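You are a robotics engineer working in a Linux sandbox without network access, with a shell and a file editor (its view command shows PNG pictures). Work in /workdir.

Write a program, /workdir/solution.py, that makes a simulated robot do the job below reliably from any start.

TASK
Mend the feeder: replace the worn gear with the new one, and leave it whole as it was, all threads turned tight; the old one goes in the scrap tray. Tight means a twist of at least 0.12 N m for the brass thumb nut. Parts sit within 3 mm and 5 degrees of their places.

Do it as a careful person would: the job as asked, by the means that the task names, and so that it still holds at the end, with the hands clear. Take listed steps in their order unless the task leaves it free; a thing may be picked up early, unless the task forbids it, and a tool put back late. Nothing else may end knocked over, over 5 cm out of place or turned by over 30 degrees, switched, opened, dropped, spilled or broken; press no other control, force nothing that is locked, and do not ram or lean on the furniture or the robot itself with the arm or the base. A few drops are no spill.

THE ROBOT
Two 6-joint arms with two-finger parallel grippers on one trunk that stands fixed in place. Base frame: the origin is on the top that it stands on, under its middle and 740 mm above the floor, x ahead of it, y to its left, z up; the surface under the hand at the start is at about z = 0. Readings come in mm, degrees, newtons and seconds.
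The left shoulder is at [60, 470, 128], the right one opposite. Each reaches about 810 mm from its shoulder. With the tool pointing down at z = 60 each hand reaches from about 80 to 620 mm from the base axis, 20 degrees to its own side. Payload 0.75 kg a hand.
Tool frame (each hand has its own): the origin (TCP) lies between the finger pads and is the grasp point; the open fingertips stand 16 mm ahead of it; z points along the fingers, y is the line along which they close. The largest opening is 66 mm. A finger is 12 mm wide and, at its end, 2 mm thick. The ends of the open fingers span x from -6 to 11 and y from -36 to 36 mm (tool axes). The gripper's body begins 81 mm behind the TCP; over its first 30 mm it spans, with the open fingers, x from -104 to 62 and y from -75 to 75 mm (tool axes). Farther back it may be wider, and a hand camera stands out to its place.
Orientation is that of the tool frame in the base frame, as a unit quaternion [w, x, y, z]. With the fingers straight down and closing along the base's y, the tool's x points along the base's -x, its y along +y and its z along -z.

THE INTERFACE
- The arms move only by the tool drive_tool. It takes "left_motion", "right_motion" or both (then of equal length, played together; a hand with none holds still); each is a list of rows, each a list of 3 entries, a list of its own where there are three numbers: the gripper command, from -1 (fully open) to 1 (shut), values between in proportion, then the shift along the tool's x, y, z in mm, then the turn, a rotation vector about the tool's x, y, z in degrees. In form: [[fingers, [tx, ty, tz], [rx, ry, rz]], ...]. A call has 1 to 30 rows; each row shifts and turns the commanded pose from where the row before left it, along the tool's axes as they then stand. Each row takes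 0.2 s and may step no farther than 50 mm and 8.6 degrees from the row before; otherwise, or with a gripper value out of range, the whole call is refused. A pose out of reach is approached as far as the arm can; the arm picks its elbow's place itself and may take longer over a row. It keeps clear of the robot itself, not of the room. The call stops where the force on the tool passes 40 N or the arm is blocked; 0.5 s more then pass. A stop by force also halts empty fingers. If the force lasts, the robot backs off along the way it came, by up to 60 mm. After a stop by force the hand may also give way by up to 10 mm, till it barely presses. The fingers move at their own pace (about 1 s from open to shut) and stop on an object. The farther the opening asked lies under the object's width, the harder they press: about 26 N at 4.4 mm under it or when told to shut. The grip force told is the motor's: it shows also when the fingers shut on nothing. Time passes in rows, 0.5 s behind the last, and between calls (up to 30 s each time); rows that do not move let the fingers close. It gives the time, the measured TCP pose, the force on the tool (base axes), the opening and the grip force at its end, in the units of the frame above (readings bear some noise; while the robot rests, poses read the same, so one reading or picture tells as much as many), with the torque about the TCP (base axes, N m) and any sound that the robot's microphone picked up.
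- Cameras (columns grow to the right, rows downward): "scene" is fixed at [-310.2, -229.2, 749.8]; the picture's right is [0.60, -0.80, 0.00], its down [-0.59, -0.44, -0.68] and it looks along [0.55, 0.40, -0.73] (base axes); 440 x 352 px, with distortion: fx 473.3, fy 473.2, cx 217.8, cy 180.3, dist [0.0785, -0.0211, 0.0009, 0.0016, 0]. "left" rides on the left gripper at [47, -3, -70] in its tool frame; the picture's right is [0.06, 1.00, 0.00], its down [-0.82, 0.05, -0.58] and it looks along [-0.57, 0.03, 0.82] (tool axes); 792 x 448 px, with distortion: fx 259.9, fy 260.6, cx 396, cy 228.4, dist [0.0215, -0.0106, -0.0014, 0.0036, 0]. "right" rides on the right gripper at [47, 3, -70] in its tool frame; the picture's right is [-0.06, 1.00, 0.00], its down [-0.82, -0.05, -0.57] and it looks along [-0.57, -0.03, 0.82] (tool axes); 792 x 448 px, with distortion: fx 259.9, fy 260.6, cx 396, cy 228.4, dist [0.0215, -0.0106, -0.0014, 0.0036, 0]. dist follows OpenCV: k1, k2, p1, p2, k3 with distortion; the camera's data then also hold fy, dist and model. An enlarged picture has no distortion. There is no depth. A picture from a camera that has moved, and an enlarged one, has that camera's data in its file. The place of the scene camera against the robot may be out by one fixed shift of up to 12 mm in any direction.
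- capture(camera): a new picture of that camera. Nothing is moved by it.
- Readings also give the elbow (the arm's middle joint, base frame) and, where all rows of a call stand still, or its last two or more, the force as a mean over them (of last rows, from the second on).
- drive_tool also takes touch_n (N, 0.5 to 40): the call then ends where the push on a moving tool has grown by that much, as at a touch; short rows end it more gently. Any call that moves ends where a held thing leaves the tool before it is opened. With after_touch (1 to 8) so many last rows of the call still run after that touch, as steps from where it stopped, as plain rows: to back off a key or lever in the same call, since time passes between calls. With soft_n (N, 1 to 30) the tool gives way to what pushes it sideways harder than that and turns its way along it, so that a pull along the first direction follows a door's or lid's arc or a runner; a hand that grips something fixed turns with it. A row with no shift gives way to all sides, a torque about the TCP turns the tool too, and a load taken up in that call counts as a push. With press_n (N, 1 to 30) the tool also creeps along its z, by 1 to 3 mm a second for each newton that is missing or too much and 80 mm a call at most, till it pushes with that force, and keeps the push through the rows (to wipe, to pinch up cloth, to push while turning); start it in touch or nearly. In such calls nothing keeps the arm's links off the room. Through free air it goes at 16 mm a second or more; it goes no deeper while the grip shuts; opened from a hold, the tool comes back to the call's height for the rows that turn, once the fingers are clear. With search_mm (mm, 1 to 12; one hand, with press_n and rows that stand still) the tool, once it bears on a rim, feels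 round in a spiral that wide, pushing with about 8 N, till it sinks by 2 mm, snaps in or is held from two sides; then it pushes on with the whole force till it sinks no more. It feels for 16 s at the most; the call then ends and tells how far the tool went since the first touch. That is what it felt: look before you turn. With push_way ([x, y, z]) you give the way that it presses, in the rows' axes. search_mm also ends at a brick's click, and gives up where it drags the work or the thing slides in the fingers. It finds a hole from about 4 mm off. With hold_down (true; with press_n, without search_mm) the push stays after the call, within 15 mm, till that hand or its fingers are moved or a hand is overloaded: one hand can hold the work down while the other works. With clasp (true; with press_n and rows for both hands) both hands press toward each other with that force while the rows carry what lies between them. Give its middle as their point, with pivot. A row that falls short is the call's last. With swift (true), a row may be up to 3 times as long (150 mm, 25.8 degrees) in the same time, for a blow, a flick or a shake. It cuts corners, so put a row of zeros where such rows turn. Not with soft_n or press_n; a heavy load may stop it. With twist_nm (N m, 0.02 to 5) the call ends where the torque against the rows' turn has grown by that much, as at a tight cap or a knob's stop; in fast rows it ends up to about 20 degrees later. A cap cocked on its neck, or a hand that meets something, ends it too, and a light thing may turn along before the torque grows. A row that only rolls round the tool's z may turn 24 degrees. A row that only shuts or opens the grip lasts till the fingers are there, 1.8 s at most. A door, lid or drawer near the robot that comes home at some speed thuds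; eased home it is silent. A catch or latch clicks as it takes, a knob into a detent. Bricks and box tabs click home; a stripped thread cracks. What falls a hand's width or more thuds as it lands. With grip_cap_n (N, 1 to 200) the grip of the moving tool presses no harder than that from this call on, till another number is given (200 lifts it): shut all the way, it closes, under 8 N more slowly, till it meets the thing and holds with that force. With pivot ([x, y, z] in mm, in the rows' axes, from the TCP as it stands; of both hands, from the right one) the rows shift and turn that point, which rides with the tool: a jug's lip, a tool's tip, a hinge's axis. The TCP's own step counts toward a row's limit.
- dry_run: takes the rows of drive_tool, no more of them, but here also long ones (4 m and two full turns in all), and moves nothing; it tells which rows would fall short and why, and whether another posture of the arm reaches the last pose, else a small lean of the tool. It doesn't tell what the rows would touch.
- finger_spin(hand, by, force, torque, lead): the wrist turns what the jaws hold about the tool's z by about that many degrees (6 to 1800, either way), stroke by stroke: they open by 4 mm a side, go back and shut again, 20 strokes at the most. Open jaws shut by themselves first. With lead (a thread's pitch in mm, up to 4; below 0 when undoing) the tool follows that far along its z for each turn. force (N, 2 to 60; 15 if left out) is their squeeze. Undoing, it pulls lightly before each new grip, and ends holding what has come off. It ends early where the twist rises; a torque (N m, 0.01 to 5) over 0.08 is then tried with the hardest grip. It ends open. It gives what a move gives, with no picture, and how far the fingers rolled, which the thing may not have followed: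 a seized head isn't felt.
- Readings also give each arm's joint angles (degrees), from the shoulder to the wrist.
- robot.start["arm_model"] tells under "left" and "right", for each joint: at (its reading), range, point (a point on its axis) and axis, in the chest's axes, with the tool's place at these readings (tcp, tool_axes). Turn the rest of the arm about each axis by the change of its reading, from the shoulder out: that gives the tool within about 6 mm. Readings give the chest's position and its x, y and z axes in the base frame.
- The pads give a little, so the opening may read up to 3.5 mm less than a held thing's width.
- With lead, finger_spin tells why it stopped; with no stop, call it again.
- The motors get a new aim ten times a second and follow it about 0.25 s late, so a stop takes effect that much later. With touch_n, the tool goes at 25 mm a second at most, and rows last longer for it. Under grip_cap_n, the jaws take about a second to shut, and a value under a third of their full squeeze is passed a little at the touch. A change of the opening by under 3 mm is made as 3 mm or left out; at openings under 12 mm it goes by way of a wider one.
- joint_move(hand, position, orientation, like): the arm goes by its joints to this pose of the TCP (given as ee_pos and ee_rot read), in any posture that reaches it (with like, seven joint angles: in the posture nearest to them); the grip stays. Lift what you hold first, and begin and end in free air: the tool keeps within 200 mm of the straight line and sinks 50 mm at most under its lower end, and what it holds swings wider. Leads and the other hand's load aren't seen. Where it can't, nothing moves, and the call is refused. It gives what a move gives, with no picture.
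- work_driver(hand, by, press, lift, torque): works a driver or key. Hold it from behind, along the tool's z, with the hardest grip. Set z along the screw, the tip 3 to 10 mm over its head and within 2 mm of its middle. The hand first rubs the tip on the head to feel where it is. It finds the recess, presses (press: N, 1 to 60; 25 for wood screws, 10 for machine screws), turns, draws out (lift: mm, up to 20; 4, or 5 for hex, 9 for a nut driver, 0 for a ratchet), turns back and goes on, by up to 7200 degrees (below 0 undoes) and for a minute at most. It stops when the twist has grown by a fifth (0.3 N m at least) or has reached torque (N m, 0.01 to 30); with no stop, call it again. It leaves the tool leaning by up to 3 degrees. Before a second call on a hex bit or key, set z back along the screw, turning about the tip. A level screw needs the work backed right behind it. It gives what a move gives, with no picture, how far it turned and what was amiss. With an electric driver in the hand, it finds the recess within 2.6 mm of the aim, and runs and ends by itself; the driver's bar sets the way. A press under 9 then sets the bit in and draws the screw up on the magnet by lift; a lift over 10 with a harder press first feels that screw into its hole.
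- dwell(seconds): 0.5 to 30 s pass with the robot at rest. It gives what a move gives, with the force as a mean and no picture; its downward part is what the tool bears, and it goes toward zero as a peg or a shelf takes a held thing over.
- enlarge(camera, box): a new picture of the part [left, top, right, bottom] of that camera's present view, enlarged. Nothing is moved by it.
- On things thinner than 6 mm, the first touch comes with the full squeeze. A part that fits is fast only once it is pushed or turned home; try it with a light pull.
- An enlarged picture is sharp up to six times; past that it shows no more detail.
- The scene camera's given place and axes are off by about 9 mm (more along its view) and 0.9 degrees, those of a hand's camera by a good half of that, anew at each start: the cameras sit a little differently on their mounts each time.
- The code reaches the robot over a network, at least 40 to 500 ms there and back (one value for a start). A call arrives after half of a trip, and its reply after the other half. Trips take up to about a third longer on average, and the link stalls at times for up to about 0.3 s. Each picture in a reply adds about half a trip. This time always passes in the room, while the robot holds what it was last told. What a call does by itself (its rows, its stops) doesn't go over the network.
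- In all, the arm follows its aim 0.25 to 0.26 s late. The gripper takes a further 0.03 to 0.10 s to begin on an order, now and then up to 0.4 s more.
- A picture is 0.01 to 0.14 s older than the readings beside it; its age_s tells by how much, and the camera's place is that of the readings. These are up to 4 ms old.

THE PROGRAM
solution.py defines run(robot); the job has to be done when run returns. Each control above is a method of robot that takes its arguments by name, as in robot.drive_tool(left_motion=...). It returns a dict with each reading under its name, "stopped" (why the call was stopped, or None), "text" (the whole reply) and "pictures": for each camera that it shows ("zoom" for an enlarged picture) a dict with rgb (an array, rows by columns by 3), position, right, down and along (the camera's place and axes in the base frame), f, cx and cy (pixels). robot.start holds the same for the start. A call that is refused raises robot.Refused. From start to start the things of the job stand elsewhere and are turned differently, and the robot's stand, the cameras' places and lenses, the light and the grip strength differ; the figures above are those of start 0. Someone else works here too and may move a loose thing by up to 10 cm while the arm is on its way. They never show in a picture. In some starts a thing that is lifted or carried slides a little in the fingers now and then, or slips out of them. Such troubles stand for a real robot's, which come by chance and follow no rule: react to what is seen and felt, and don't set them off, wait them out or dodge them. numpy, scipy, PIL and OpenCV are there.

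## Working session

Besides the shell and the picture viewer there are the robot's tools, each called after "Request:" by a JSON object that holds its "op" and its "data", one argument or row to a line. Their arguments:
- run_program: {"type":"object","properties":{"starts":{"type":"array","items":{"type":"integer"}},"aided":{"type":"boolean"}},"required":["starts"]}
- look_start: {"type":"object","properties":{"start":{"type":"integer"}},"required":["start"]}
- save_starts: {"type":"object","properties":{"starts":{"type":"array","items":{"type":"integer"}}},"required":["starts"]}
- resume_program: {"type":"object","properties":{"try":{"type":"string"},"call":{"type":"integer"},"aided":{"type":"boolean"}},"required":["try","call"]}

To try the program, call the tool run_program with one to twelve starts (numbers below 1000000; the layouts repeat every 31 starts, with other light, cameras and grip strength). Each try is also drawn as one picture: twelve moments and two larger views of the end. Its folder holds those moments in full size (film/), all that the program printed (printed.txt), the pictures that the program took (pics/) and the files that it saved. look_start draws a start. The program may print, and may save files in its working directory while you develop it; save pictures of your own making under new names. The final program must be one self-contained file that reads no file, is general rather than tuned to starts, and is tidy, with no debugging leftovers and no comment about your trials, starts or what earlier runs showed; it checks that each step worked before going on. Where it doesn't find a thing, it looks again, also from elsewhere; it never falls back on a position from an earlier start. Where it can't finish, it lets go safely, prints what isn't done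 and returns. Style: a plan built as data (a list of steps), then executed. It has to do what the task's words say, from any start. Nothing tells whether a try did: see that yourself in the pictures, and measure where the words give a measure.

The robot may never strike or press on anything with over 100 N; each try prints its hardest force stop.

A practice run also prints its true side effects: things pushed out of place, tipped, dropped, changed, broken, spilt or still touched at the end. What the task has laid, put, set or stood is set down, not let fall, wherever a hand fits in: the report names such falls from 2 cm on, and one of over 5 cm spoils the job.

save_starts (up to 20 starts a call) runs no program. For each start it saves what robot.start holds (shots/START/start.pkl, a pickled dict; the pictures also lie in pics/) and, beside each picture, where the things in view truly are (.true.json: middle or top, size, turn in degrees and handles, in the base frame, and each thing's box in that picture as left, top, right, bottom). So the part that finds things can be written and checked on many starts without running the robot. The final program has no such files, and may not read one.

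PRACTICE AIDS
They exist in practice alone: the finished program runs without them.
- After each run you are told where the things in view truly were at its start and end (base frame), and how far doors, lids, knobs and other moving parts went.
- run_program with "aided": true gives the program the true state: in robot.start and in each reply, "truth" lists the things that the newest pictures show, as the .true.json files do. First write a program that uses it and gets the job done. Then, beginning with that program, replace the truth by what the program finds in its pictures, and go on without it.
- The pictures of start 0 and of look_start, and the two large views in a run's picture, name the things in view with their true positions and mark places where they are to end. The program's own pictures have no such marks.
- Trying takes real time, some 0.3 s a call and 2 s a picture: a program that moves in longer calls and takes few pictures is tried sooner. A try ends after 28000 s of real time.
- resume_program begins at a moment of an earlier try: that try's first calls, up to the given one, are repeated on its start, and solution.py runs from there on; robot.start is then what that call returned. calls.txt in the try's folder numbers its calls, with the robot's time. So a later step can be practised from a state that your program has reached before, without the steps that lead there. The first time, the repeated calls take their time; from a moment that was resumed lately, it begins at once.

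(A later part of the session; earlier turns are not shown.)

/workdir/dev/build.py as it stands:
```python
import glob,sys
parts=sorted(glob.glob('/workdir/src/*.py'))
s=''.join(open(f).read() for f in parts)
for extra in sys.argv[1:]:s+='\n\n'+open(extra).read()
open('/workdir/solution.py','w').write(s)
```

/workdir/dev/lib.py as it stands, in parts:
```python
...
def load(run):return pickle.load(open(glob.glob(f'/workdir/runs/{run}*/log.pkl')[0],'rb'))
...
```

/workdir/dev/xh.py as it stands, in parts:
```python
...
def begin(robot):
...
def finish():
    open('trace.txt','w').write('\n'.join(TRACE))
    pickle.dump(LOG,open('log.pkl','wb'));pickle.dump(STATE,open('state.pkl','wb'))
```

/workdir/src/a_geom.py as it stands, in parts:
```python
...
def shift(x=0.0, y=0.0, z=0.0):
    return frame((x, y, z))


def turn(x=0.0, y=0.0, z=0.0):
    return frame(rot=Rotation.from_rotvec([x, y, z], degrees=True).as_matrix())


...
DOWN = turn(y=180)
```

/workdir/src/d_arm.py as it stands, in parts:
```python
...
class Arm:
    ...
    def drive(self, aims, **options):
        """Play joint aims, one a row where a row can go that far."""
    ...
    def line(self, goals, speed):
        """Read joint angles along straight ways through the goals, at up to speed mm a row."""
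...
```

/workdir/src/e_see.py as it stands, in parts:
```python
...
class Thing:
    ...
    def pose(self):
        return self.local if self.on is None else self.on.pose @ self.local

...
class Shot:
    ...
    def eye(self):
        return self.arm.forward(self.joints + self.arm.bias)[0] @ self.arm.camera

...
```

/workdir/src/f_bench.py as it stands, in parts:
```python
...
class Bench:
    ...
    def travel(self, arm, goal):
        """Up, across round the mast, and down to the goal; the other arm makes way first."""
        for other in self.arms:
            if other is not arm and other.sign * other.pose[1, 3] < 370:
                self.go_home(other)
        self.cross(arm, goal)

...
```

Request:
{"op": "resume_program", "data": {
  "try": "020_start7",
  "call": 339,
  "aided": true
}}

```text
start 7: the program ran to its end; ended at 614 s after 78 calls; force stops 0; side effects: feeder gear is still touched; picture: runs/021_start7/film.png
truly, at the start (base frame, mm): filament feeder middle [144.0, -11.0, 46.0], turned 106.0 degrees; new gear middle [132.0, -181.0, 16.0], turned 99.0 degrees; idler lever middle [149.0, 5.0, 68.0], turned 106.0 degrees; feeder cover middle [144.0, -11.0, 89.0], turned 106.0 degrees; brass thumb nut middle [154.0, -45.0, 93.0], turned 106.0 degrees; worn gear middle [144.0, -11.0, 65.0], turned 106.0 degrees; scrap tray top [43.0, 197.0, 4.0], turned 65.0 degrees; scrap tray middle [43.0, 197.0, 11.0], turned 65.0 degrees; spares board middle [95.0, -223.0, 8.0], turned 110.0 degrees
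truly, at the end (base frame, mm): filament feeder middle [146.0, -16.0, 46.0], turned 102.0 degrees; new gear middle [179.0, -1.0, 84.0], turned 127.0 degrees; idler lever middle [16.0, -130.0, 10.0], turned 87.0 degrees; feeder cover middle [201.0, -339.0, 9.0], turned 88.0 degrees; brass thumb nut middle [192.0, -160.0, 7.0], turned -89.0 degrees; brass thumb nut middle [168.0, 148.0, 7.0], turned -118.0 degrees; worn gear middle [46.0, 198.0, 11.0], turned 4.0 degrees; scrap tray top [43.0, 197.0, 4.0], turned 65.0 degrees; spares board middle [95.0, -223.0, 8.0], turned 110.0 degrees; scrap tray middle [43.0, 197.0, 11.0], turned 65.0 degrees; feeder leaflet middle [-170.0, -26.0, 133.0], turned 94.0 degrees
9  -0.01] #16
545 landed [-0.39 -0.25  0.75 -1.39  0.9   1.69] 0.30 [('t feeder', [146.0, -16.0, 46.0], 102.0, 0), ('new gear', [146.0, -16.0, 65.0], 125.0, 1)]
548 risen [ 0.09 -0.5  18.75 -1.4   0.6   1.55]
548   in hand new gear 0.82 [-0.04 -0.03  0.11  0.19  0.12 -0.07] #17
549   feeder 0.00 0.82 [ 0.16  0.4  -0.29  0.11 -0.03 -0.01] at [145.21  -7.62  -0.29] #18
549 aim 0 -3 [ 2.7  -0.14 18.87  0.26  0.47 -0.25]
568     TEXT the right tool went since the first touch: [12.4, -5.1, -3.3]
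568 stopped None [0.3, 3.2, 2.2]
568   feeder 0.00 0.86 [-0.33 -0.32  0.52 -0.21 -0.13  0.28] at [146.14  -7.84   0.51] #19
568   in hand new gear 0.81 [ 0.06 -0.01 -0.02 -0.09  1.83  0.03] #20
568 landed [ 7.84 14.12 11.18 -1.25  1.26  0.71] 2.20 [('t feeder', [146.0, -16.0, 46.0], 102.0, 0), ('new gear', [162.0, -21.0, 76.0], 125.0, 2)]
570 risen [ 9.51 13.46 16.4  -1.4   0.43  1.05]
570   in hand new gear 0.79 [ 0.01  0.01 -0.02 -0.09  0.02  0.04] #21
571   feeder 0.00 0.81 [ 0.07  0.31 -0.46  0.21  0.16 -0.25] at [145.2   -8.79  -0.45] #22
571 aim 2 2 [-0.7   2.51 19.65  0.19 -0.    0.15]
589     TEXT the right tool went since the first touch: [5.4, -2.1, -3.8]
589 stopped None [2.1, -14.1, 13.5]
589   feeder 0.00 0.80 [-0.48  0.06 -0.22  0.02  0.04  0.06] at [145.88  -8.12  -0.22] #23
589   in hand new gear 0.80 [-0.29 -0.01 -0.31  0.32 16.4  -0.14] #24
589 landed [ -1.67   8.55  12.28 -14.9   -1.22   0.43] 13.50 [('t feeder', [146.0, -16.0, 46.0], 102.0, 0), ('new gear', [156.0, -12.0, 77.0], 127.0, 15)]
592 risen [ -4.41   2.2   14.13 -15.82  -1.45   0.63]
592   in hand new gear 0.83 [-0.05 -0.01  0.08  0.13  0.04 -0.1 ] #25
596   feeder 0.00 0.75 [-0.63  1.61 -0.34 -0.09  0.69 -0.17] at [144.58  -8.86  -0.34] #26
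596 aim 0 0 [-0.22  2.01 17.66  0.21  0.92  0.07]
612     TEXT the right tool went since the first touch: [14.1, 7.3, 0.0] | stopped in row 3 (right hand): it sank and bears again, or is held from two sides; the commanded pose is now the measured one
612 stopped stopped in row 3 (right hand): it sank and bears again, or is held from two sides; the commanded pose is now the measured one [-0.3, -2.8, -0.2]
612   feeder 0.00 0.88 [-1.3  -0.73  0.31  0.04 -0.13  0.21] at [144.26  -6.33   0.33] #27
612   in hand new gear 0.77 [-0.08 -0.03  0.05 -0.03  0.15  0.03] #28
612 landed [-9.37 35.3  10.43  0.65  1.57  0.12] -0.20 [('t feeder', [146.0, -16.0, 46.0], 102.0, 0), ('new gear', [178.0, 0.0, 75.0], 127.0, 2)]
614 risen [-8.4  35.45 19.78  0.67  1.19  0.13]
```

```bash
cd /workdir; cut -c1-260 runs/021_start7/printed.txt | head -45; grep -n "n3 g1.00 \[0, 0" runs/021_start7/trace.txt -B1 | cut -c1-220
```

```text
resume /workdir/runs/020_start7/state.pkl 8 0.0
475   new gear 25 0.86 [ 1.24 -0.18  9.56  0.51  0.59 -0.54] at [ 133.04 -175.5    10.5 ] #0
477   new gear 6 0.65 [-0.09 -0.01  0.62  0.69  0.13 -0.23] at [ 132.96 -175.5    11.12] #1
481   take new gear [-0.34  0.43  0.73  0.45 -0.32 -0.05] -6.50
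484   in hand new gear 0.80 [-0.36  0.04  0.44 -0.13  1.37 -0.  ] #2
487   feeder 25 0.90 [-0.01  0.02 -0.04  0.02  0.01 -0.02] at [145.14 -10.91   0.1 ] #3
489   feeder 0 0.92 [-0.14 -1.36  0.4  -0.25  0.   -0.05] at [147.05 -11.81   0.4 ] #4
489   in hand new gear 0.70 [-0.89 -0.06  1.02  0.05 -3.24  0.  ] #5
493   feeder 0.00 0.84 [ 0.54  0.34 -0.04  0.02 -0.15 -0.03] at [145.4  -11.71  -0.04] #6
493 aim 2 0 [ 1.04  2.63 18.57 -0.22 -0.64 -0.13]
502     TEXT the right tool went since the first touch: [-0.1, -1.9, -6.7] | stopped in row 3 (right hand): it sank and bears again, or is held from two sides; the commanded pose is now the measured one
502 stopped stopped in row 3 (right hand): it sank and bears again, or is held from two sides; the commanded pose is now the measured one [0.9, 6.7, 6.1]
502   feeder 0.00 0.87 [-0.38 -0.21 -0.13  0.01  0.07  0.  ] at [145.89 -12.8   -0.13] #7
502   in hand new gear 0.61 [ 0.41  0.04 -1.76  0.11 20.59 -0.01] #8
502 landed [ -0.11  -0.43   9.64 -20.51  -0.85  -1.2 ] 6.10 [('t feeder', [146.0, -16.0, 46.0], 102.0, 0), ('new gear', [148.0, -16.0, 74.0], 119.0, 23)]
505 risen [  0.71  -0.33  19.07 -20.63  -0.92  -1.34]
505   in hand new gear 0.88 [-0.02  0.02 -0.    0.34  3.19 -0.1 ] #9
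508   feeder 0.00 0.88 [-1.35  0.52  0.1   0.24  0.79 -0.1 ] at [145.69 -13.91   0.1 ] #10
508 aim 0 2.50 [-3.06  0.81 18.58  0.51  1.24  0.18]
527     TEXT the right tool went since the first touch: [2.4, 0.0, -1.0]
527 stopped None [0.2, -14.8, 12.2]
527   feeder 0.00 0.83 [-0.76 -0.48 -0.28 -0.05  0.31 -0.21] at [146.17  -9.93  -0.25] #11
527   in hand new gear 0.78 [-0.16 -0.05 -0.87 -0.44 -3.37  0.17] #12
527 landed [-4.21 13.14 10.27  4.77  3.59 -1.43] 12.20 [('t feeder', [146.0, -16.0, 46.0], 102.0, 0), ('new gear', [158.0, -10.0, 75.0], 121.0, 6)]
529 risen [-7.15  7.24 13.41  3.87  3.27 -0.46]
529   in hand new gear 0.83 [-0.02  0.03  0.03 -0.12 -0.04  0.04] #13
535     settle 5  [-0.81  0.4   0.69  0.08  0.25  0.21]
535   feeder 0.00 0.86 [ 0.64  0.14 -0.09 -0.02 -0.08 -0.16] at [145.47  -7.64  -0.09] #14
535 aim -2 -1 [ 1.59 -1.34 17.    0.21 -0.22 -0.05]
545     TEXT the right tool went since the first touch: [0.0, -1.4, -13.9] | stopped in row 3 (right hand): it sank and bears again, or is held from two sides; the commanded pose is now the measured one
545 stopped stopped in row 3 (right hand): it sank and bears again, or is held from two sides; the commanded pose is now the measured one [-0.3, -2.7, 0.3]
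545   feeder 0.00 0.73 [-0.12 -0.04  0.38  0.04  0.07 -0.04] at [145.6   -8.13   0.38] #15
545   in hand new gear 0.79 [ 0.1   0.04 -0.16  0.01  1.9  -0.01] #16
545 landed [-0.39 -0.25  0.75 -1.39  0.9   1.69] 0.30 [('t feeder', [146.0, -16.0, 46.0], 102.0, 0), ('new gear', [146.0, -16.0, 65.0], 125.0, 1)]
548 risen [ 0.09 -0.5  18.75 -1.4   0.6   1.55]
548   in hand new gear 0.82 [-0.04 -0.03  0.11  0.19  0.12 -0.07] #17
549   feeder 0.00 0.82 [ 0.16  0.4  -0.29  0.11 -0.03 -0.01] at [145.21  -7.62  -0.29] #18
549 aim 0 -3 [ 2.7  -0.14 18.87  0.26  0.47 -0.25]
568     TEXT the right tool went since the first touch: [12.4, -5.1, -3.3]
568 stopped None [0.3, 3.2, 2.2]
568   feeder 0.00 0.86 [-0.33 -0.32  0.52 -0.21 -0.13  0.28] at [146.14  -7.84   0.51] #19
568   in hand new gear 0.81 [ 0.06 -0.01 -0.02 -0.09  1.83  0.03] #20
568 landed [ 7.84 14.12 11.18 -1.25  1.26  0.71] 2.20 [('t feeder', [146.0, -16.0, 46.0], 102.0, 0), ('new gear', [162.0, -21.0, 76.0], 125.0, 2)]
570 risen [ 9.51 13.46 16.4  -1.4   0.43  1.05]
570   in hand new gear 0.79 [ 0.01  0.01 -0.02 -0.09  0.02  0.04] #21
15-21 t493.2 r n2 g1.00 [-1.9, 3.3, -5.5, -0.6, -0.5, 0.0] p[156.6, -17.7, 96.2] q[78.2, 25.4, 79.6, -0.5, 77.9, 63.3] F[-3.3, -12.1, -2.1] T[0.28, -0.02, -0.03] w14.8/33 
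16:23 t502.4 r n3 g1.00 [0, 0, 0, 0, 0, 0] p[157.4, -16.7, 84.2] q[78.2, 26.4, 80.3, -0.9, 76.2, 64.4] F[0.9, 6.7, 6.1] T[-0.3, 0.11, -0.01] w14.8/33 stopped in row 3 (right hand): it sank and bears again, or is held fro
--
20-31 t508.1 r n2 g1.00 [-0.1, -0.7, 0.7, 0.1, 0.4, 0.1] p[150.4, -14.1, 96.1] q[88.5, 20.1, 91.5, -25.7, 64.5, 83.5] F[0.3, 10.5, -1.3] T[-0.05, -0.05, 0.05] w14.8/33 
21:33 t526.8 r n3 g1.00 [0, 0, 0, 0, 0, 0] p[161.8, -10.9, 86.6] q[87.3, 20.8, 92.5, -27.0, 61.5, 85.8] F[0.2, -14.8, 12.2] T[0.18, -0.04, 0.2] w14.8/33 
--
28-44 t534.7 r n2 g1.00 [0.3, 2.0, -0.3, -0.5, -0.1, -0.4] p[150.2, -18.4, 93.5] q[87.3, 21.3, 89.2, -21.8, 67.9, 80.1] F[0.2, 10.7, -0.9] T[-0.28, 0.01, -0.14] w14.8/33 
29:46 t545.0 r n3 g1.00 [0, 0, 0, 0, 0, 0] p[151.2, -16.6, 77.2] q[87.1, 21.8, 91.8, -22.3, 63.4, 79.8] F[-0.3, -2.7, 0.3] T[0.27, -0.05, 0.14] w14.8/33 stopped in row 3 (right hand): it sank and bears again, or is held 
--
32-53 t549.4 r n2 g1.00 [0.7, 2.4, 1.8, -0.8, -0.3, 0.2] p[151.3, -19.3, 95.4] q[87.8, 20.3, 90.8, -23.9, 66.5, 82.2] F[0.0, 11.7, 0.0] T[-0.29, 0.02, -0.14] w14.8/33 
33:55 t567.8 r n3 g1.00 [0, 0, 0, 0, 0, 0] p[166.5, -21.6, 87.9] q[85.8, 19.9, 93.1, -24.5, 62.8, 80.4] F[0.3, 3.2, 2.2] T[-0.24, -0.02, -0.15] w14.8/33 
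--
35-61 t571.2 r n5 g1.00 [14.1, 11.3, 3.2, 2.1, -1.2, 0.4] p[152.9, -15.2, 96.4] q[88.4, 21.2, 89.8, -25.9, 67.1, 82.9] F[0.8, -10.6, -0.8] T[0.24, 0.16, 0.1] w14.8/33 
36:63 t589.2 r n3 g1.00 [0, 0, 0, 0, 0, 0] p[160.1, -12.4, 87.5] q[88.1, 22.6, 89.8, -27.7, 66.2, 83.1] F[2.1, -14.1, 13.5] T[0.14, 0.04, 0.19] w14.8/33 
--
41-72 t595.9 r n2 g1.00 [0.9, -1.0, -1.3, 0.4, -0.1, 0.5] p[148.4, -15.1, 94.3] q[95.4, 21.3, 96.7, -46.1, 65.0, 101.9] F[0.0, 5.5, -6.2] T[0.18, 0.11, 0.18] w14.8/33 
42:74 t611.7 r n3 g1.00 [0, 0, 0, 0, 0, 0] p[178.7, 0.3, 86.8] q[91.3, 23.9, 94.3, -47.3, 61.8, 99.7] F[-0.3, -2.8, -0.2] T[0.12, 0.14, 0.1] w14.8/33 stopped in row 3 (right hand): it sank and bears again, or is held fro
```

```bash
cd /workdir; cat > dev/x7.py <<'E'
def run(robot):
  spy,job,first=begin(robot)
  try:
    arm=job.main
    job.travel(arm,shift(*job.feeder.pose[:2,3],125)@turn(z=0)@DOWN)
    print(arm.play,arm.aim-arm.joints)
    out={}
    for j,st in ((0,.05),(1,.15),(2,.1),(3,.1),(4,.1)):
        rec=[np.r_[arm.aim,arm.joints]]
        for way in [1]*14+[-1]*16:
            arm.drive([arm.aim+np.eye(6)[j]*st*way]);rec.append(np.r_[arm.aim,arm.joints])
        out[j]=np.array(rec)
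    pickle.dump(out,open('steps.pkl','wb'))
  except Exception:
    print(traceback.format_exc()[-700:])
  finally:finish()
E
python3 dev/build.py dev/xh.py dev/x7.py
```

```text
(no output)
```

Request:
{"op": "resume_program", "data": {
  "try": "020_start7",
  "call": 339,
  "aided": true
}}

```text
start 7: the program ran to its end; ended at 591 s after 152 calls; force stops 0; side effects: none; picture: runs/022_start7/film.png
truly, at the start (base frame, mm): filament feeder middle [144.0, -11.0, 46.0], turned 106.0 degrees; new gear middle [132.0, -181.0, 16.0], turned 99.0 degrees; idler lever middle [149.0, 5.0, 68.0], turned 106.0 degrees; feeder cover middle [144.0, -11.0, 89.0], turned 106.0 degrees; brass thumb nut middle [154.0, -45.0, 93.0], turned 106.0 degrees; worn gear middle [144.0, -11.0, 65.0], turned 106.0 degrees; scrap tray top [43.0, 197.0, 4.0], turned 65.0 degrees; scrap tray middle [43.0, 197.0, 11.0], turned 65.0 degrees; spares board middle [95.0, -223.0, 8.0], turned 110.0 degrees
truly, at the end (base frame, mm): filament feeder middle [146.0, -16.0, 46.0], turned 102.0 degrees; new gear middle [132.0, -181.0, 16.0], turned 99.0 degrees; idler lever middle [16.0, -130.0, 10.0], turned 87.0 degrees; feeder cover middle [201.0, -339.0, 9.0], turned 88.0 degrees; brass thumb nut middle [192.0, -160.0, 7.0], turned -89.0 degrees; brass thumb nut middle [168.0, 148.0, 7.0], turned -118.0 degrees; worn gear middle [46.0, 198.0, 11.0], turned 4.0 degrees; scrap tray top [43.0, 197.0, 4.0], turned 65.0 degrees; spares board middle [95.0, -223.0, 8.0], turned 110.0 degrees; scrap tray middle [43.0, 197.0, 11.0], turned 65.0 degrees; feeder leaflet middle [-170.0, -26.0, 133.0], turned 94.0 degrees
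resume /workdir/runs/020_start7/state.pkl 8 0.0
[0.1  0.76 0.46 0.11 0.3  0.25] [-0.14  0.37  0.63  0.49 -0.27 -0.27]
```

```bash
cd /workdir; cat > dev/an22.py <<'E'
import pickle,numpy as np,sys,cv2
np.set_printoptions(precision=2,suppress=True,linewidth=220)
o=pickle.load(open('/workdir/runs/022_start7/steps.pkl','rb'))
for j,r in o.items():
    a,q=r[:,:6],r[:,6:]
    print('joint',j);print(' aim',a[:,j]-a[0,j]);print(' q  ',q[:,j]-q[0,j]);print(' others range',np.ptp(q,axis=0))
E
python3 dev/an22.py
```

```text
joint 0
 aim [ 0.    0.05  0.1   0.15  0.2   0.25  0.3   0.35  0.4   0.45  0.5   0.55  0.6   0.65  0.7   0.65  0.6   0.55  0.5   0.45  0.4   0.35  0.3   0.25  0.2   0.15  0.1   0.05  0.   -0.05 -0.1 ]
 q   [ 0.   -0.04 -0.03  0.03  0.06  0.11  0.15  0.19  0.25  0.28  0.32  0.32  0.49  0.49  0.49  0.47  0.47  0.48  0.48  0.47  0.47  0.45  0.47  0.47  0.47  0.47  0.38  0.2   0.19  0.19  0.19]
 others range [0.53 0.28 0.48 0.33 0.33 0.45]
joint 1
 aim [ 0.    0.15  0.3   0.45  0.6   0.75  0.9   1.05  1.2   1.35  1.5   1.65  1.8   1.95  2.1   1.95  1.8   1.65  1.5   1.35  1.2   1.05  0.9   0.75  0.6   0.45  0.3   0.15  0.   -0.15 -0.3 ]
 q   [ 0.   -0.01  0.03  0.1   0.17  0.18  0.39  0.74  1.    1.04  1.02  1.47  1.64  1.67  1.72  1.74  1.75  1.77  1.78  1.74  1.75  1.74  1.72  1.67  1.66  1.63  1.54  1.43  1.39  1.11  1.06]
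 others range [0.25 1.78 0.22 0.31 0.5  0.33]
joint 2
 aim [ 0.   0.1  0.2  0.3  0.4  0.5  0.6  0.7  0.8  0.9  1.   1.1  1.2  1.3  1.4  1.3  1.2  1.1  1.   0.9  0.8  0.7  0.6  0.5  0.4  0.3  0.2  0.1  0.  -0.1 -0.2]
 q   [ 0.   -0.03  0.02  0.04  0.31  0.33  0.35  0.36  0.41  0.61  0.65  0.66  0.73  0.83  1.    1.11  1.09  1.04  0.89  0.9   0.88  0.85  0.83  0.64  0.63  0.53  0.43  0.4   0.36  0.26 -0.05]
 others range [0.1  0.66 1.15 0.25 0.45 0.27]
joint 3
 aim [ 0.   0.1  0.2  0.3  0.4  0.5  0.6  0.7  0.8  0.9  1.   1.1  1.2  1.3  1.4  1.3  1.2  1.1  1.   0.9  0.8  0.7  0.6  0.5  0.4  0.3  0.2  0.1  0.  -0.1 -0.2]
 q   [ 0.    0.   -0.   -0.01 -0.01  0.27  0.29  0.51  0.51  0.51  0.74  0.78  0.99  0.99  0.99  1.    1.    1.    1.    1.    1.    0.99  0.48  0.49  0.49  0.48  0.09  0.09  0.09  0.09  0.08]
 others range [0.06 0.18 0.32 1.01 0.09 0.08]
joint 4
 aim [ 0.   0.1  0.2  0.3  0.4  0.5  0.6  0.7  0.8  0.9  1.   1.1  1.2  1.3  1.4  1.3  1.2  1.1  1.   0.9  0.8  0.7  0.6  0.5  0.4  0.3  0.2  0.1  0.  -0.1 -0.2]
 q   [ 0.   -0.01 -0.    0.    0.01  0.02  0.03  0.03  0.04  0.61  0.62  0.62  0.63  1.03  1.24  1.24  1.24  1.3   1.3   1.3   1.29  0.44  0.45  0.46  0.34  0.34  0.32  0.32  0.23  0.22  0.14]
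 others range [0.14 0.17 0.2  0.51 1.31 0.14]
```

```bash
cd /workdir; cat > dev/an22.py <<'E'
import pickle,numpy as np,sys,cv2
np.set_printoptions(precision=2,suppress=True,linewidth=250)
o=pickle.load(open('/workdir/runs/022_start7/steps.pkl','rb'))
r=np.vstack([o[j] for j in o]);e=r[:,:6]-r[:,6:];q=r[:,6:]-r[0,6:];a=r[:,:6]-r[0,6:]
im=np.full((900,1400,3),255,np.uint8)
for j in range(6):
    y0=75+150*j+40
    for k in range(len(r)-1):
        cv2.line(im,(9*k,int(y0-50*q[k,j])),(9*k+9,int(y0-50*q[k+1,j])),(0,0,255),2)
        cv2.line(im,(9*k,int(y0-50*a[k,j])),(9*k+9,int(y0-50*a[k+1,j])),(255,0,0),1)
    cv2.putText(im,'j%d'%j,(1370,y0-60),0,.6,(0,0,0))
cv2.imwrite('/workdir/tmp/m.png',im)
E
python3 dev/an22.py
```

```text
(no output)
```

View /workdir/tmp/m.png

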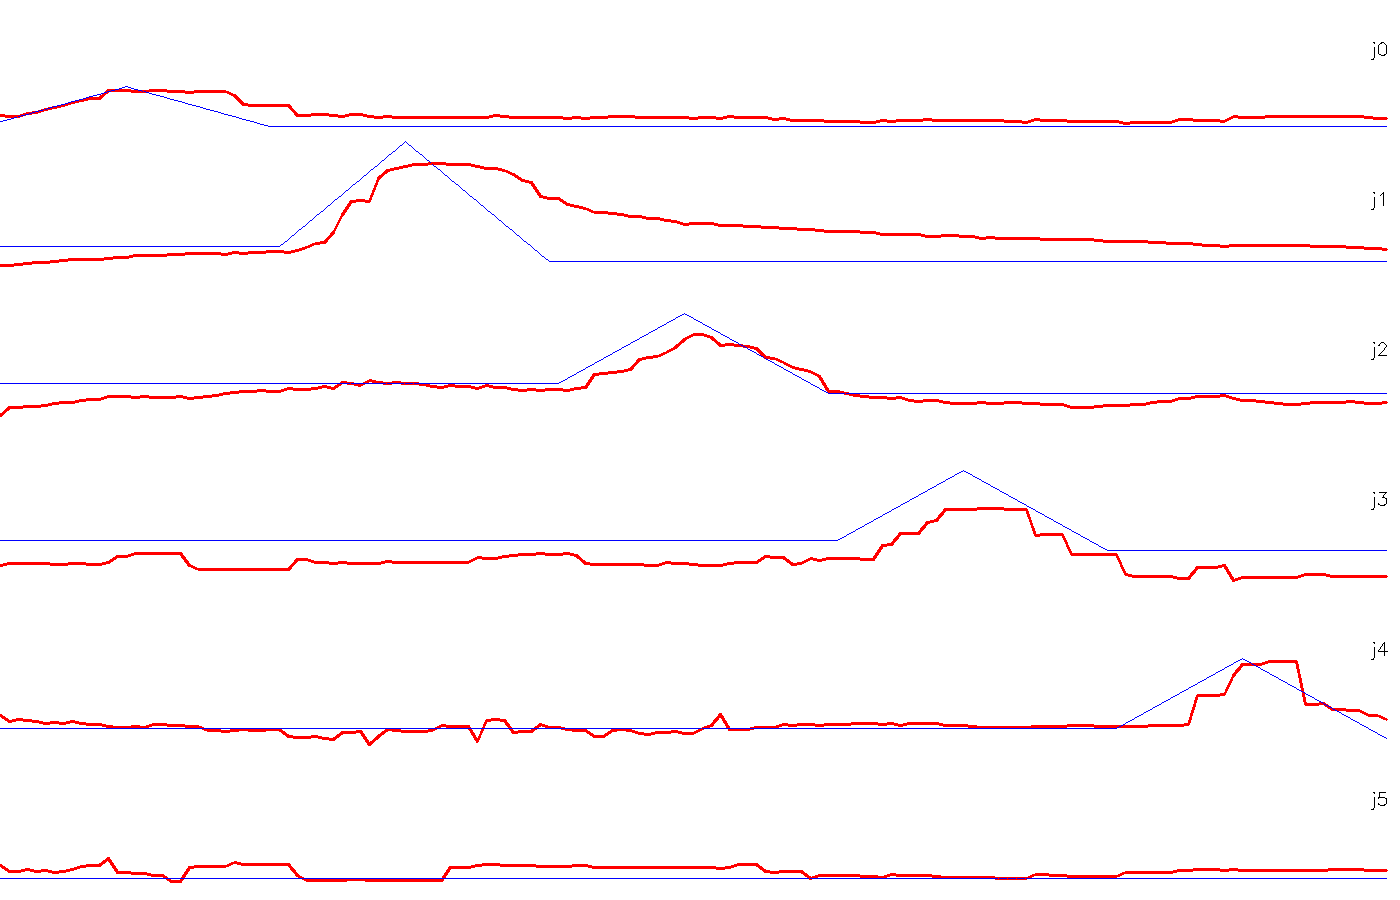

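```bash
cd /workdir
for r in 020_start7 020_start1; do grep -E "take |in hand|  down|  (first nut|second nut|cover|lever|worn gear) 5|nut at" runs/$r/printed.txt | cut -c1-150 | head -32; done; sed -n 50,75p runs/020_start7/trace.txt | cut -c1-200
```

```text
200   nut at [-0.01  0.15  5.2 ] [('t feeder', [140.0, -11.0, 46.0], 110.0, 0), ('er lever', [144.0, 6.0, 68.0], 109.0, 0), ('er cover', [140.0, -11.0
220   take first nut [0.47 0.18 1.88 0.37 0.06 0.07] 4.60
224   in hand first nut 0.80 [-0.25  0.07 -0.58  0.06  0.9  -0.  ] #27
229   in hand first nut 0.85 [ 0.04 -0.05 -0.02 -0.09  0.09  0.  ] #28
235   down first nut [168.24 143.53   1.45]
238   first nut 5 0.90 [-0.01  0.26 -1.63  0.22 -0.01 -3.24] at [168.45 143.66  -0.18] #29
339   nut at [ 0.34 -0.31  5.61] [('t feeder', [146.0, -16.0, 46.0], 102.0, 0), ('er lever', [152.0, 0.0, 68.0], 102.0, 0), ('er cover', [147.0, -16.0
352   take second nut [ 0.44  0.44  0.34  0.04  0.04 -0.13] 4.30
355   in hand second nut 0.82 [-0.49  0.02 -0.65 -0.02  1.58  0.  ] #44
359   in hand second nut 0.84 [-0.05  0.01  0.08  0.19 -0.08 -0.01] #45
365   down second nut [ 192.3  -156.44    0.72]
369   second nut 5 0.89 [-0.08  0.22 -0.16 -0.04  0.16  2.83] at [ 192.18 -156.31    0.56] #46
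379   take cover [-0.22  0.84  1.39  0.74 -0.22  0.15] -1.70
383   in hand cover 0.90 [-0.48 -0.09  0.26  0.23 -0.17  0.24] #49
388   in hand cover 0.67 [ 0.17  0.02  0.36  0.1  -0.61  0.12] #50
393   down cover [ 204.15 -334.96    0.17]
396   cover 5 0.79 [ 0.59  0.61 -0.73  0.07 -0.42  0.37] at [ 203.45 -334.27   -0.44] #51
409   take lever [-0.31 -0.65 -0.76  0.55 -0.16  0.19] -1.80
414   in hand lever 0.81 [-0.44 -0.16 -0.09 -0.19 -0.45  0.01] #54
419   in hand lever 0.83 [-0.03  0.01  0.02 -0.34  0.16 -0.04] #55
424   down lever [ -11.4  -120.02   -0.4 ]
428   lever 5 0.94 [-0.02  0.32  0.15  0.35  0.29  0.12] at [ -11.72 -119.94   -0.25] #56
444   take worn gear [-0.38 -0.45  1.92 -0.64 -0.16 -0.17] -2.90
449   in hand worn gear 0.66 [-0.44  0.1   0.18  0.12  0.05  0.  ] #59
455   in hand worn gear 0.65 [-1.73  0.19  2.23  0.06 -1.6  -0.  ] #61
462   down worn gear [ 47.03 192.77   0.86]
466   worn gear 5 0.84 [ 0.12 -2.37  3.26  0.57 -0.08  2.27] at [ 46.86 195.02   4.12] #62
481   take new gear [ 0.53  0.78  0.38  0.7  -0.13  0.21] -4.10
485   in hand new gear 0.76 [-0.26 -0.01 -0.35 -0.01  1.68 -0.  ] #65
490   in hand new gear 0.75 [-1.19 -0.17  1.42  0.02 -2.94 -0.  ] #68
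509   in hand new gear 0.92 [ 0.25  0.06 -0.22  0.02  0.81  0.  ] #71
512   in hand new gear 0.71 [-0.28  0.01  0.3  -0.03 -1.08 -0.  ] #72
242   nut at [0.66 0.2  5.69] [('t feeder', [128.0, -20.0, 46.0], -106.0, 0), ('er lever', [115.0, -31.0, 68.0], -106.0, 0), ('er cover', [128.0, -20.
259   take first nut [-0.17 -0.42 -0.41  0.04  0.03  0.09] -2.00
263   in hand first nut 0.81 [ 0.74  0.07  0.23  0.08  0.72 -0.  ] #29
267   in hand first nut 0.89 [-0.03 -0.05  0.09 -0.18 -0.49  0.  ] #30
274   down first nut [ 168.67 -181.78   -0.27]
278   first nut 5 0.88 [ 0.15 -0.04  0.49 -0.13  0.11  1.22] at [ 169.07 -181.57   -0.08] #31
388   nut at [0.42 0.68 5.58] [('t feeder', [128.0, -20.0, 46.0], -106.0, 0), ('er lever', [115.0, -32.0, 68.0], -106.0, 0), ('er cover', [127.0, -20.
408   take second nut [-0.09 -0.36 -0.89  0.07  0.1  -0.05] 0.70
412   in hand second nut 0.84 [-1.01 -0.07 -0.38 -0.01  1.79  0.  ] #46
415   in hand second nut 0.85 [-0.    0.    0.16  0.21 -0.83 -0.  ] #47
423   down second nut [167.45 122.68  -2.5 ]
427   second nut 5 0.92 [-0.51  0.03  2.18 -0.05  0.86  0.43] at [167.32 123.06  -0.33] #48
444   take cover [ 0.73  0.17  0.08  0.    0.12 -0.28] 3.80
449   in hand cover 0.90 [ 0.36 -0.02 -0.06 -0.08  0.25  0.18] #51
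453   in hand cover 0.73 [-0.2  -0.01  0.5  -0.06 -0.32  0.11] #52
460   down cover [ 179.71 -262.6    -0.88]
463   cover 5 0.84 [-0.07  0.21 -0.11  0.11 -1.   -0.28] at [ 179.81 -262.61   -0.89] #53
478   take lever [ 0.6  -0.5   1.62  0.68 -0.16 -0.01] -1.90
483   in hand lever 0.81 [-0.07 -0.19 -0.31  0.05 -0.36  0.43] #56
490   in hand lever 0.80 [-0.37  0.    0.48 -0.   -0.04 -0.19] #57
495   down lever [ 245.57 -271.52   -0.28]
499   lever 5 0.93 [-0.02  0.06 -0.43 -0.42 -0.42  0.02] at [ 245.62 -271.57   -0.62] #58
513   take worn gear [ 0.68  0.32  1.17  0.57 -0.06 -0.37] -2.20
518   in hand worn gear 0.76 [-1.1  -0.02  1.37 -0.01  1.77 -0.  ] #61
525   in hand worn gear 0.77 [-0.19  0.01  0.22 -0.   -0.2   0.  ] #63
532   down worn gear [  49.03 -175.24    1.8 ]
536   worn gear 5 0.86 [ 0.34 -0.85  1.71  0.46 -0.04  0.37] at [  49.55 -175.9     3.62] #64
552   take new gear [-0.74 -0.51  0.85 -0.07  0.09 -0.27] 3.20
556   in hand new gear 0.71 [-0.52  0.11 -0.63 -0.11  1.73 -0.  ] #67
563   in hand new gear 0.76 [-0.04  0.01 -0.01  0.07  0.2  -0.  ] #70
591   in hand new gear 0.86 [-0.62  0.09  0.45  0.17  0.8  -0.01] #74
594   in hand new gear 0.65 [ 0.33 -0.04 -0.32 -0.24  3.14  0.01] #75
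70 t120.7 r n2 g0.11 [1.5, -0.0, -0.0, -0.1, 0.4, -0.3] p[139.6, 19.1, 110.1] q[81.5, 29.8, 69.6, -1.8, 80.9, 150.3] F[-0.8, -6.0, -3.2] T[0.05, -0.05, -0.01] w29.2/0 
71 t121.7 r n2 g0.11 [-2.2, -1.6, 4.8, 0.4, -0.4, -0.0] p[138.7, 18.8, 106.7] q[81.5, 29.8, 70.3, -1.6, 80.2, 150.0] F[2.3, 11.6, 2.2] T[-0.29, -0.03, -0.02] w29.2/0 
72 t122.6 r n2 g0.11 [1.1, 1.8, -4.5, -0.3, 0.2, 0.5] p[138.7, 18.9, 106.9] q[81.5, 29.7, 70.3, -1.6, 80.2, 150.3] F[0.3, 2.5, -3.2] T[0.12, -0.06, 0.08] w29.2/0 
73 t123.6 r n1 g1.00 [0.0, 0.0, 0.0, 0.0, 0.0, 0.0] p[139.1, 18.9, 107.1] q[81.4, 29.7, 70.3, -1.6, 80.2, 150.3] F[0.0, 2.4, -1.3] T[0.0, -0.08, 0.01] w23.4/33 
74 t126.2 r n10 g1.00 [0.0, 0.0, 0.0, 0.0, 0.0, -230.0] p[136.5, 19.5, 109.1] q[81.7, 29.7, 69.9, -1.5, 80.6, -78.9] F[0.4, 0.0, -5.5] T[-0.06, 0.16, -0.05] w23.4/33 
75 t127.1 r n1 g0.11 [0.0, 0.0, 0.0, 0.0, 0.0, 0.0] p[137.8, 19.4, 109.1] q[81.7, 29.7, 69.9, -1.8, 80.6, -79.4] F[0.3, 3.4, -0.5] T[-0.09, 0.1, 0.0] w29.2/0 
76 t129.7 r n10 g0.11 [0.0, 0.0, 0.0, 0.0, 0.0, 230.0] p[137.7, 19.4, 110.2] q[81.7, 29.7, 69.7, -1.7, 80.8, 150.0] F[0.0, -2.2, -2.7] T[-0.01, 0.03, 0.01] w29.2/0 
78 t130.9 r n2 g0.11 [-1.9, -0.5, 3.6, 0.2, -0.3, 0.4] p[138.0, 19.8, 109.8] q[81.6, 29.7, 69.9, -1.7, 80.5, 150.6] F[1.5, 10.0, 1.1] T[-0.15, 0.07, -0.02] w29.2/0 
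79 t131.8 r n2 g0.11 [-0.8, -0.4, 1.5, 0.1, -0.2, -0.5] p[137.9, 18.9, 108.9] q[81.6, 29.7, 70.0, -1.7, 80.5, 150.6] F[0.0, 5.2, 0.6] T[0.11, -0.02, -0.03] w29.2/0 
80 t132.8 r n1 g1.00 [0.0, 0.0, 0.0, 0.0, 0.0, 0.0] p[137.9, 18.9, 108.9] q[81.6, 29.7, 70.0, -1.7, 80.5, 150.6] F[0.0, 8.1, -1.2] T[-0.12, -0.1, 0.01] w23.4/33 
81 t135.3 r n10 g1.00 [0.0, 0.0, 0.0, 0.0, 0.0, -230.0] p[136.5, 20.3, 108.9] q[81.7, 29.6, 70.2, -1.4, 80.0, -79.0] F[1.1, 10.4, 0.1] T[0.17, 0.21, -0.01] w23.4/33 
82 t136.3 r n1 g0.11 [0.0, 0.0, 0.0, 0.0, 0.0, 0.0] p[138.4, 19.5, 109.0] q[81.6, 29.6, 70.2, -1.7, 80.2, -79.6] F[0.5, 7.7, 1.6] T[0.14, -0.01, 0.01] w29.2/0 
83 t138.9 r n10 g0.11 [0.0, 0.0, 0.0, 0.0, 0.0, 230.0] p[137.9, 17.5, 107.0] q[81.5, 29.6, 70.6, -1.5, 80.2, 149.6] F[-0.2, 1.9, -0.1] T[-0.07, 0.12, -0.04] w29.2/0 
85 t140.1 r n2 g0.11 [1.6, 0.4, 4.4, 0.2, -0.8, 0.6] p[139.5, 17.6, 107.6] q[81.5, 29.8, 70.2, -1.9, 80.6, 151.1] F[-1.6, -12.9, -2.6] T[0.27, 0.05, 0.0] w29.2/0 
86 t141.0 r n2 g0.11 [3.6, -0.2, -0.1, -0.3, 0.9, -0.8] p[139.0, 19.6, 108.1] q[81.5, 29.8, 70.0, -1.7, 80.2, 150.9] F[-1.6, -13.5, -0.4] T[-0.17, -0.04, -0.03] w29.2/0 
87 t142.0 r n2 g0.11 [-1.9, -2.2, -0.0, 0.3, -0.7, -0.7] p[137.0, 18.9, 108.4] q[81.8, 29.8, 70.0, -1.8, 80.7, 150.3] F[-1.3, -9.2, -1.2] T[0.31, 0.02, -0.05] w29.2/0 
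88 t143.0 r n1 g1.00 [0.0, 0.0, 0.0, 0.0, 0.0, 0.0] p[138.1, 18.9, 108.1] q[81.7, 29.8, 70.0, -1.9, 80.6, 150.2] F[-0.8, -2.4, 1.9] T[0.09, -0.05, -0.05] w23.4/33 
89 t145.6 r n10 g1.00 [0.0, 0.0, 0.0, 0.0, 0.0, -230.0] p[133.8, 20.5, 108.8] q[82.1, 30.0, 69.6, -1.6, 80.8, -79.5] F[0.4, -1.1, 4.9] T[0.12, 0.07, -0.02] w23.4/33 
90 t147.1 r n1 g0.11 [0.0, 0.0, 0.0, 0.0, 0.0, 0.0] p[134.9, 20.2, 108.7] q[82.1, 30.0, 69.6, -1.9, 80.9, -79.7] F[-0.9, -7.1, -0.8] T[0.3, -0.11, 0.02] w29.2/0 
91 t149.6 r n10 g0.11 [0.0, 0.0, 0.0, 0.0, 0.0, 230.0] p[135.3, 19.9, 107.4] q[82.0, 30.1, 69.6, -1.8, 80.8, 149.5] F[-0.4, -1.7, -0.2] T[0.05, 0.07, 0.0] w29.2/0 
93 t150.8 r n2 g0.11 [-0.4, 1.0, -4.4, 0.2, -0.1, 1.3] p[135.8, 19.0, 107.9] q[81.9, 30.1, 69.5, -1.8, 81.3, 150.7] F[-2.2, -8.8, -3.3] T[0.22, -0.09, 0.05] w29.2/0 
94 t151.8 r n1 g1.00 [0.0, 0.0, 0.0, 0.0, 0.0, 0.0] p[135.7, 19.0, 108.9] q[81.9, 30.2, 69.1, -1.7, 81.7, 150.7] F[-2.5, -12.3, -0.3] T[0.34, -0.11, 0.03] w23.0/33 
95 t154.3 r n10 g1.00 [0.0, 0.0, 0.0, 0.0, 0.0, -230.0] p[133.6, 20.6, 109.8] q[82.1, 30.3, 68.8, -1.5, 81.7, -78.6] F[-1.0, 5.3, 0.0] T[-0.35, -0.02, 0.01] w23.0/33 
96 t155.3 r n1 g0.11 [0.0, 0.0, 0.0, 0.0, 0.0, 0.0] p[136.5, 20.2, 109.7] q[81.7, 30.3, 68.8, -1.5, 81.7, -79.1] F[-1.0, 0.0, -1.0] T[0.21, -0.09, -0.03] w29.2/0 
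97 t157.9 r n10 g0.11 [0.0, 0.0, 0.0, 0.0, 0.0, 230.0] p[136.4, 19.6, 109.7] q[81.7, 30.3, 68.8, -1.5, 81.9, 150.6] F[0.3, 3.9, 1.3] T[-0.25, 0.06, 0.0] w29.2/0 
99 t159.2 r n2 g0.11 [-0.9, -1.7, -7.8, -0.6, 0.7, -0.1] p[137.1, 19.2, 109.1] q[81.7, 30.2, 69.0, -1.7, 81.7, 150.8] F[1.8, 17.3, 1.8] T[-0.29, -0.03, 0.01] w29.2/0 
```

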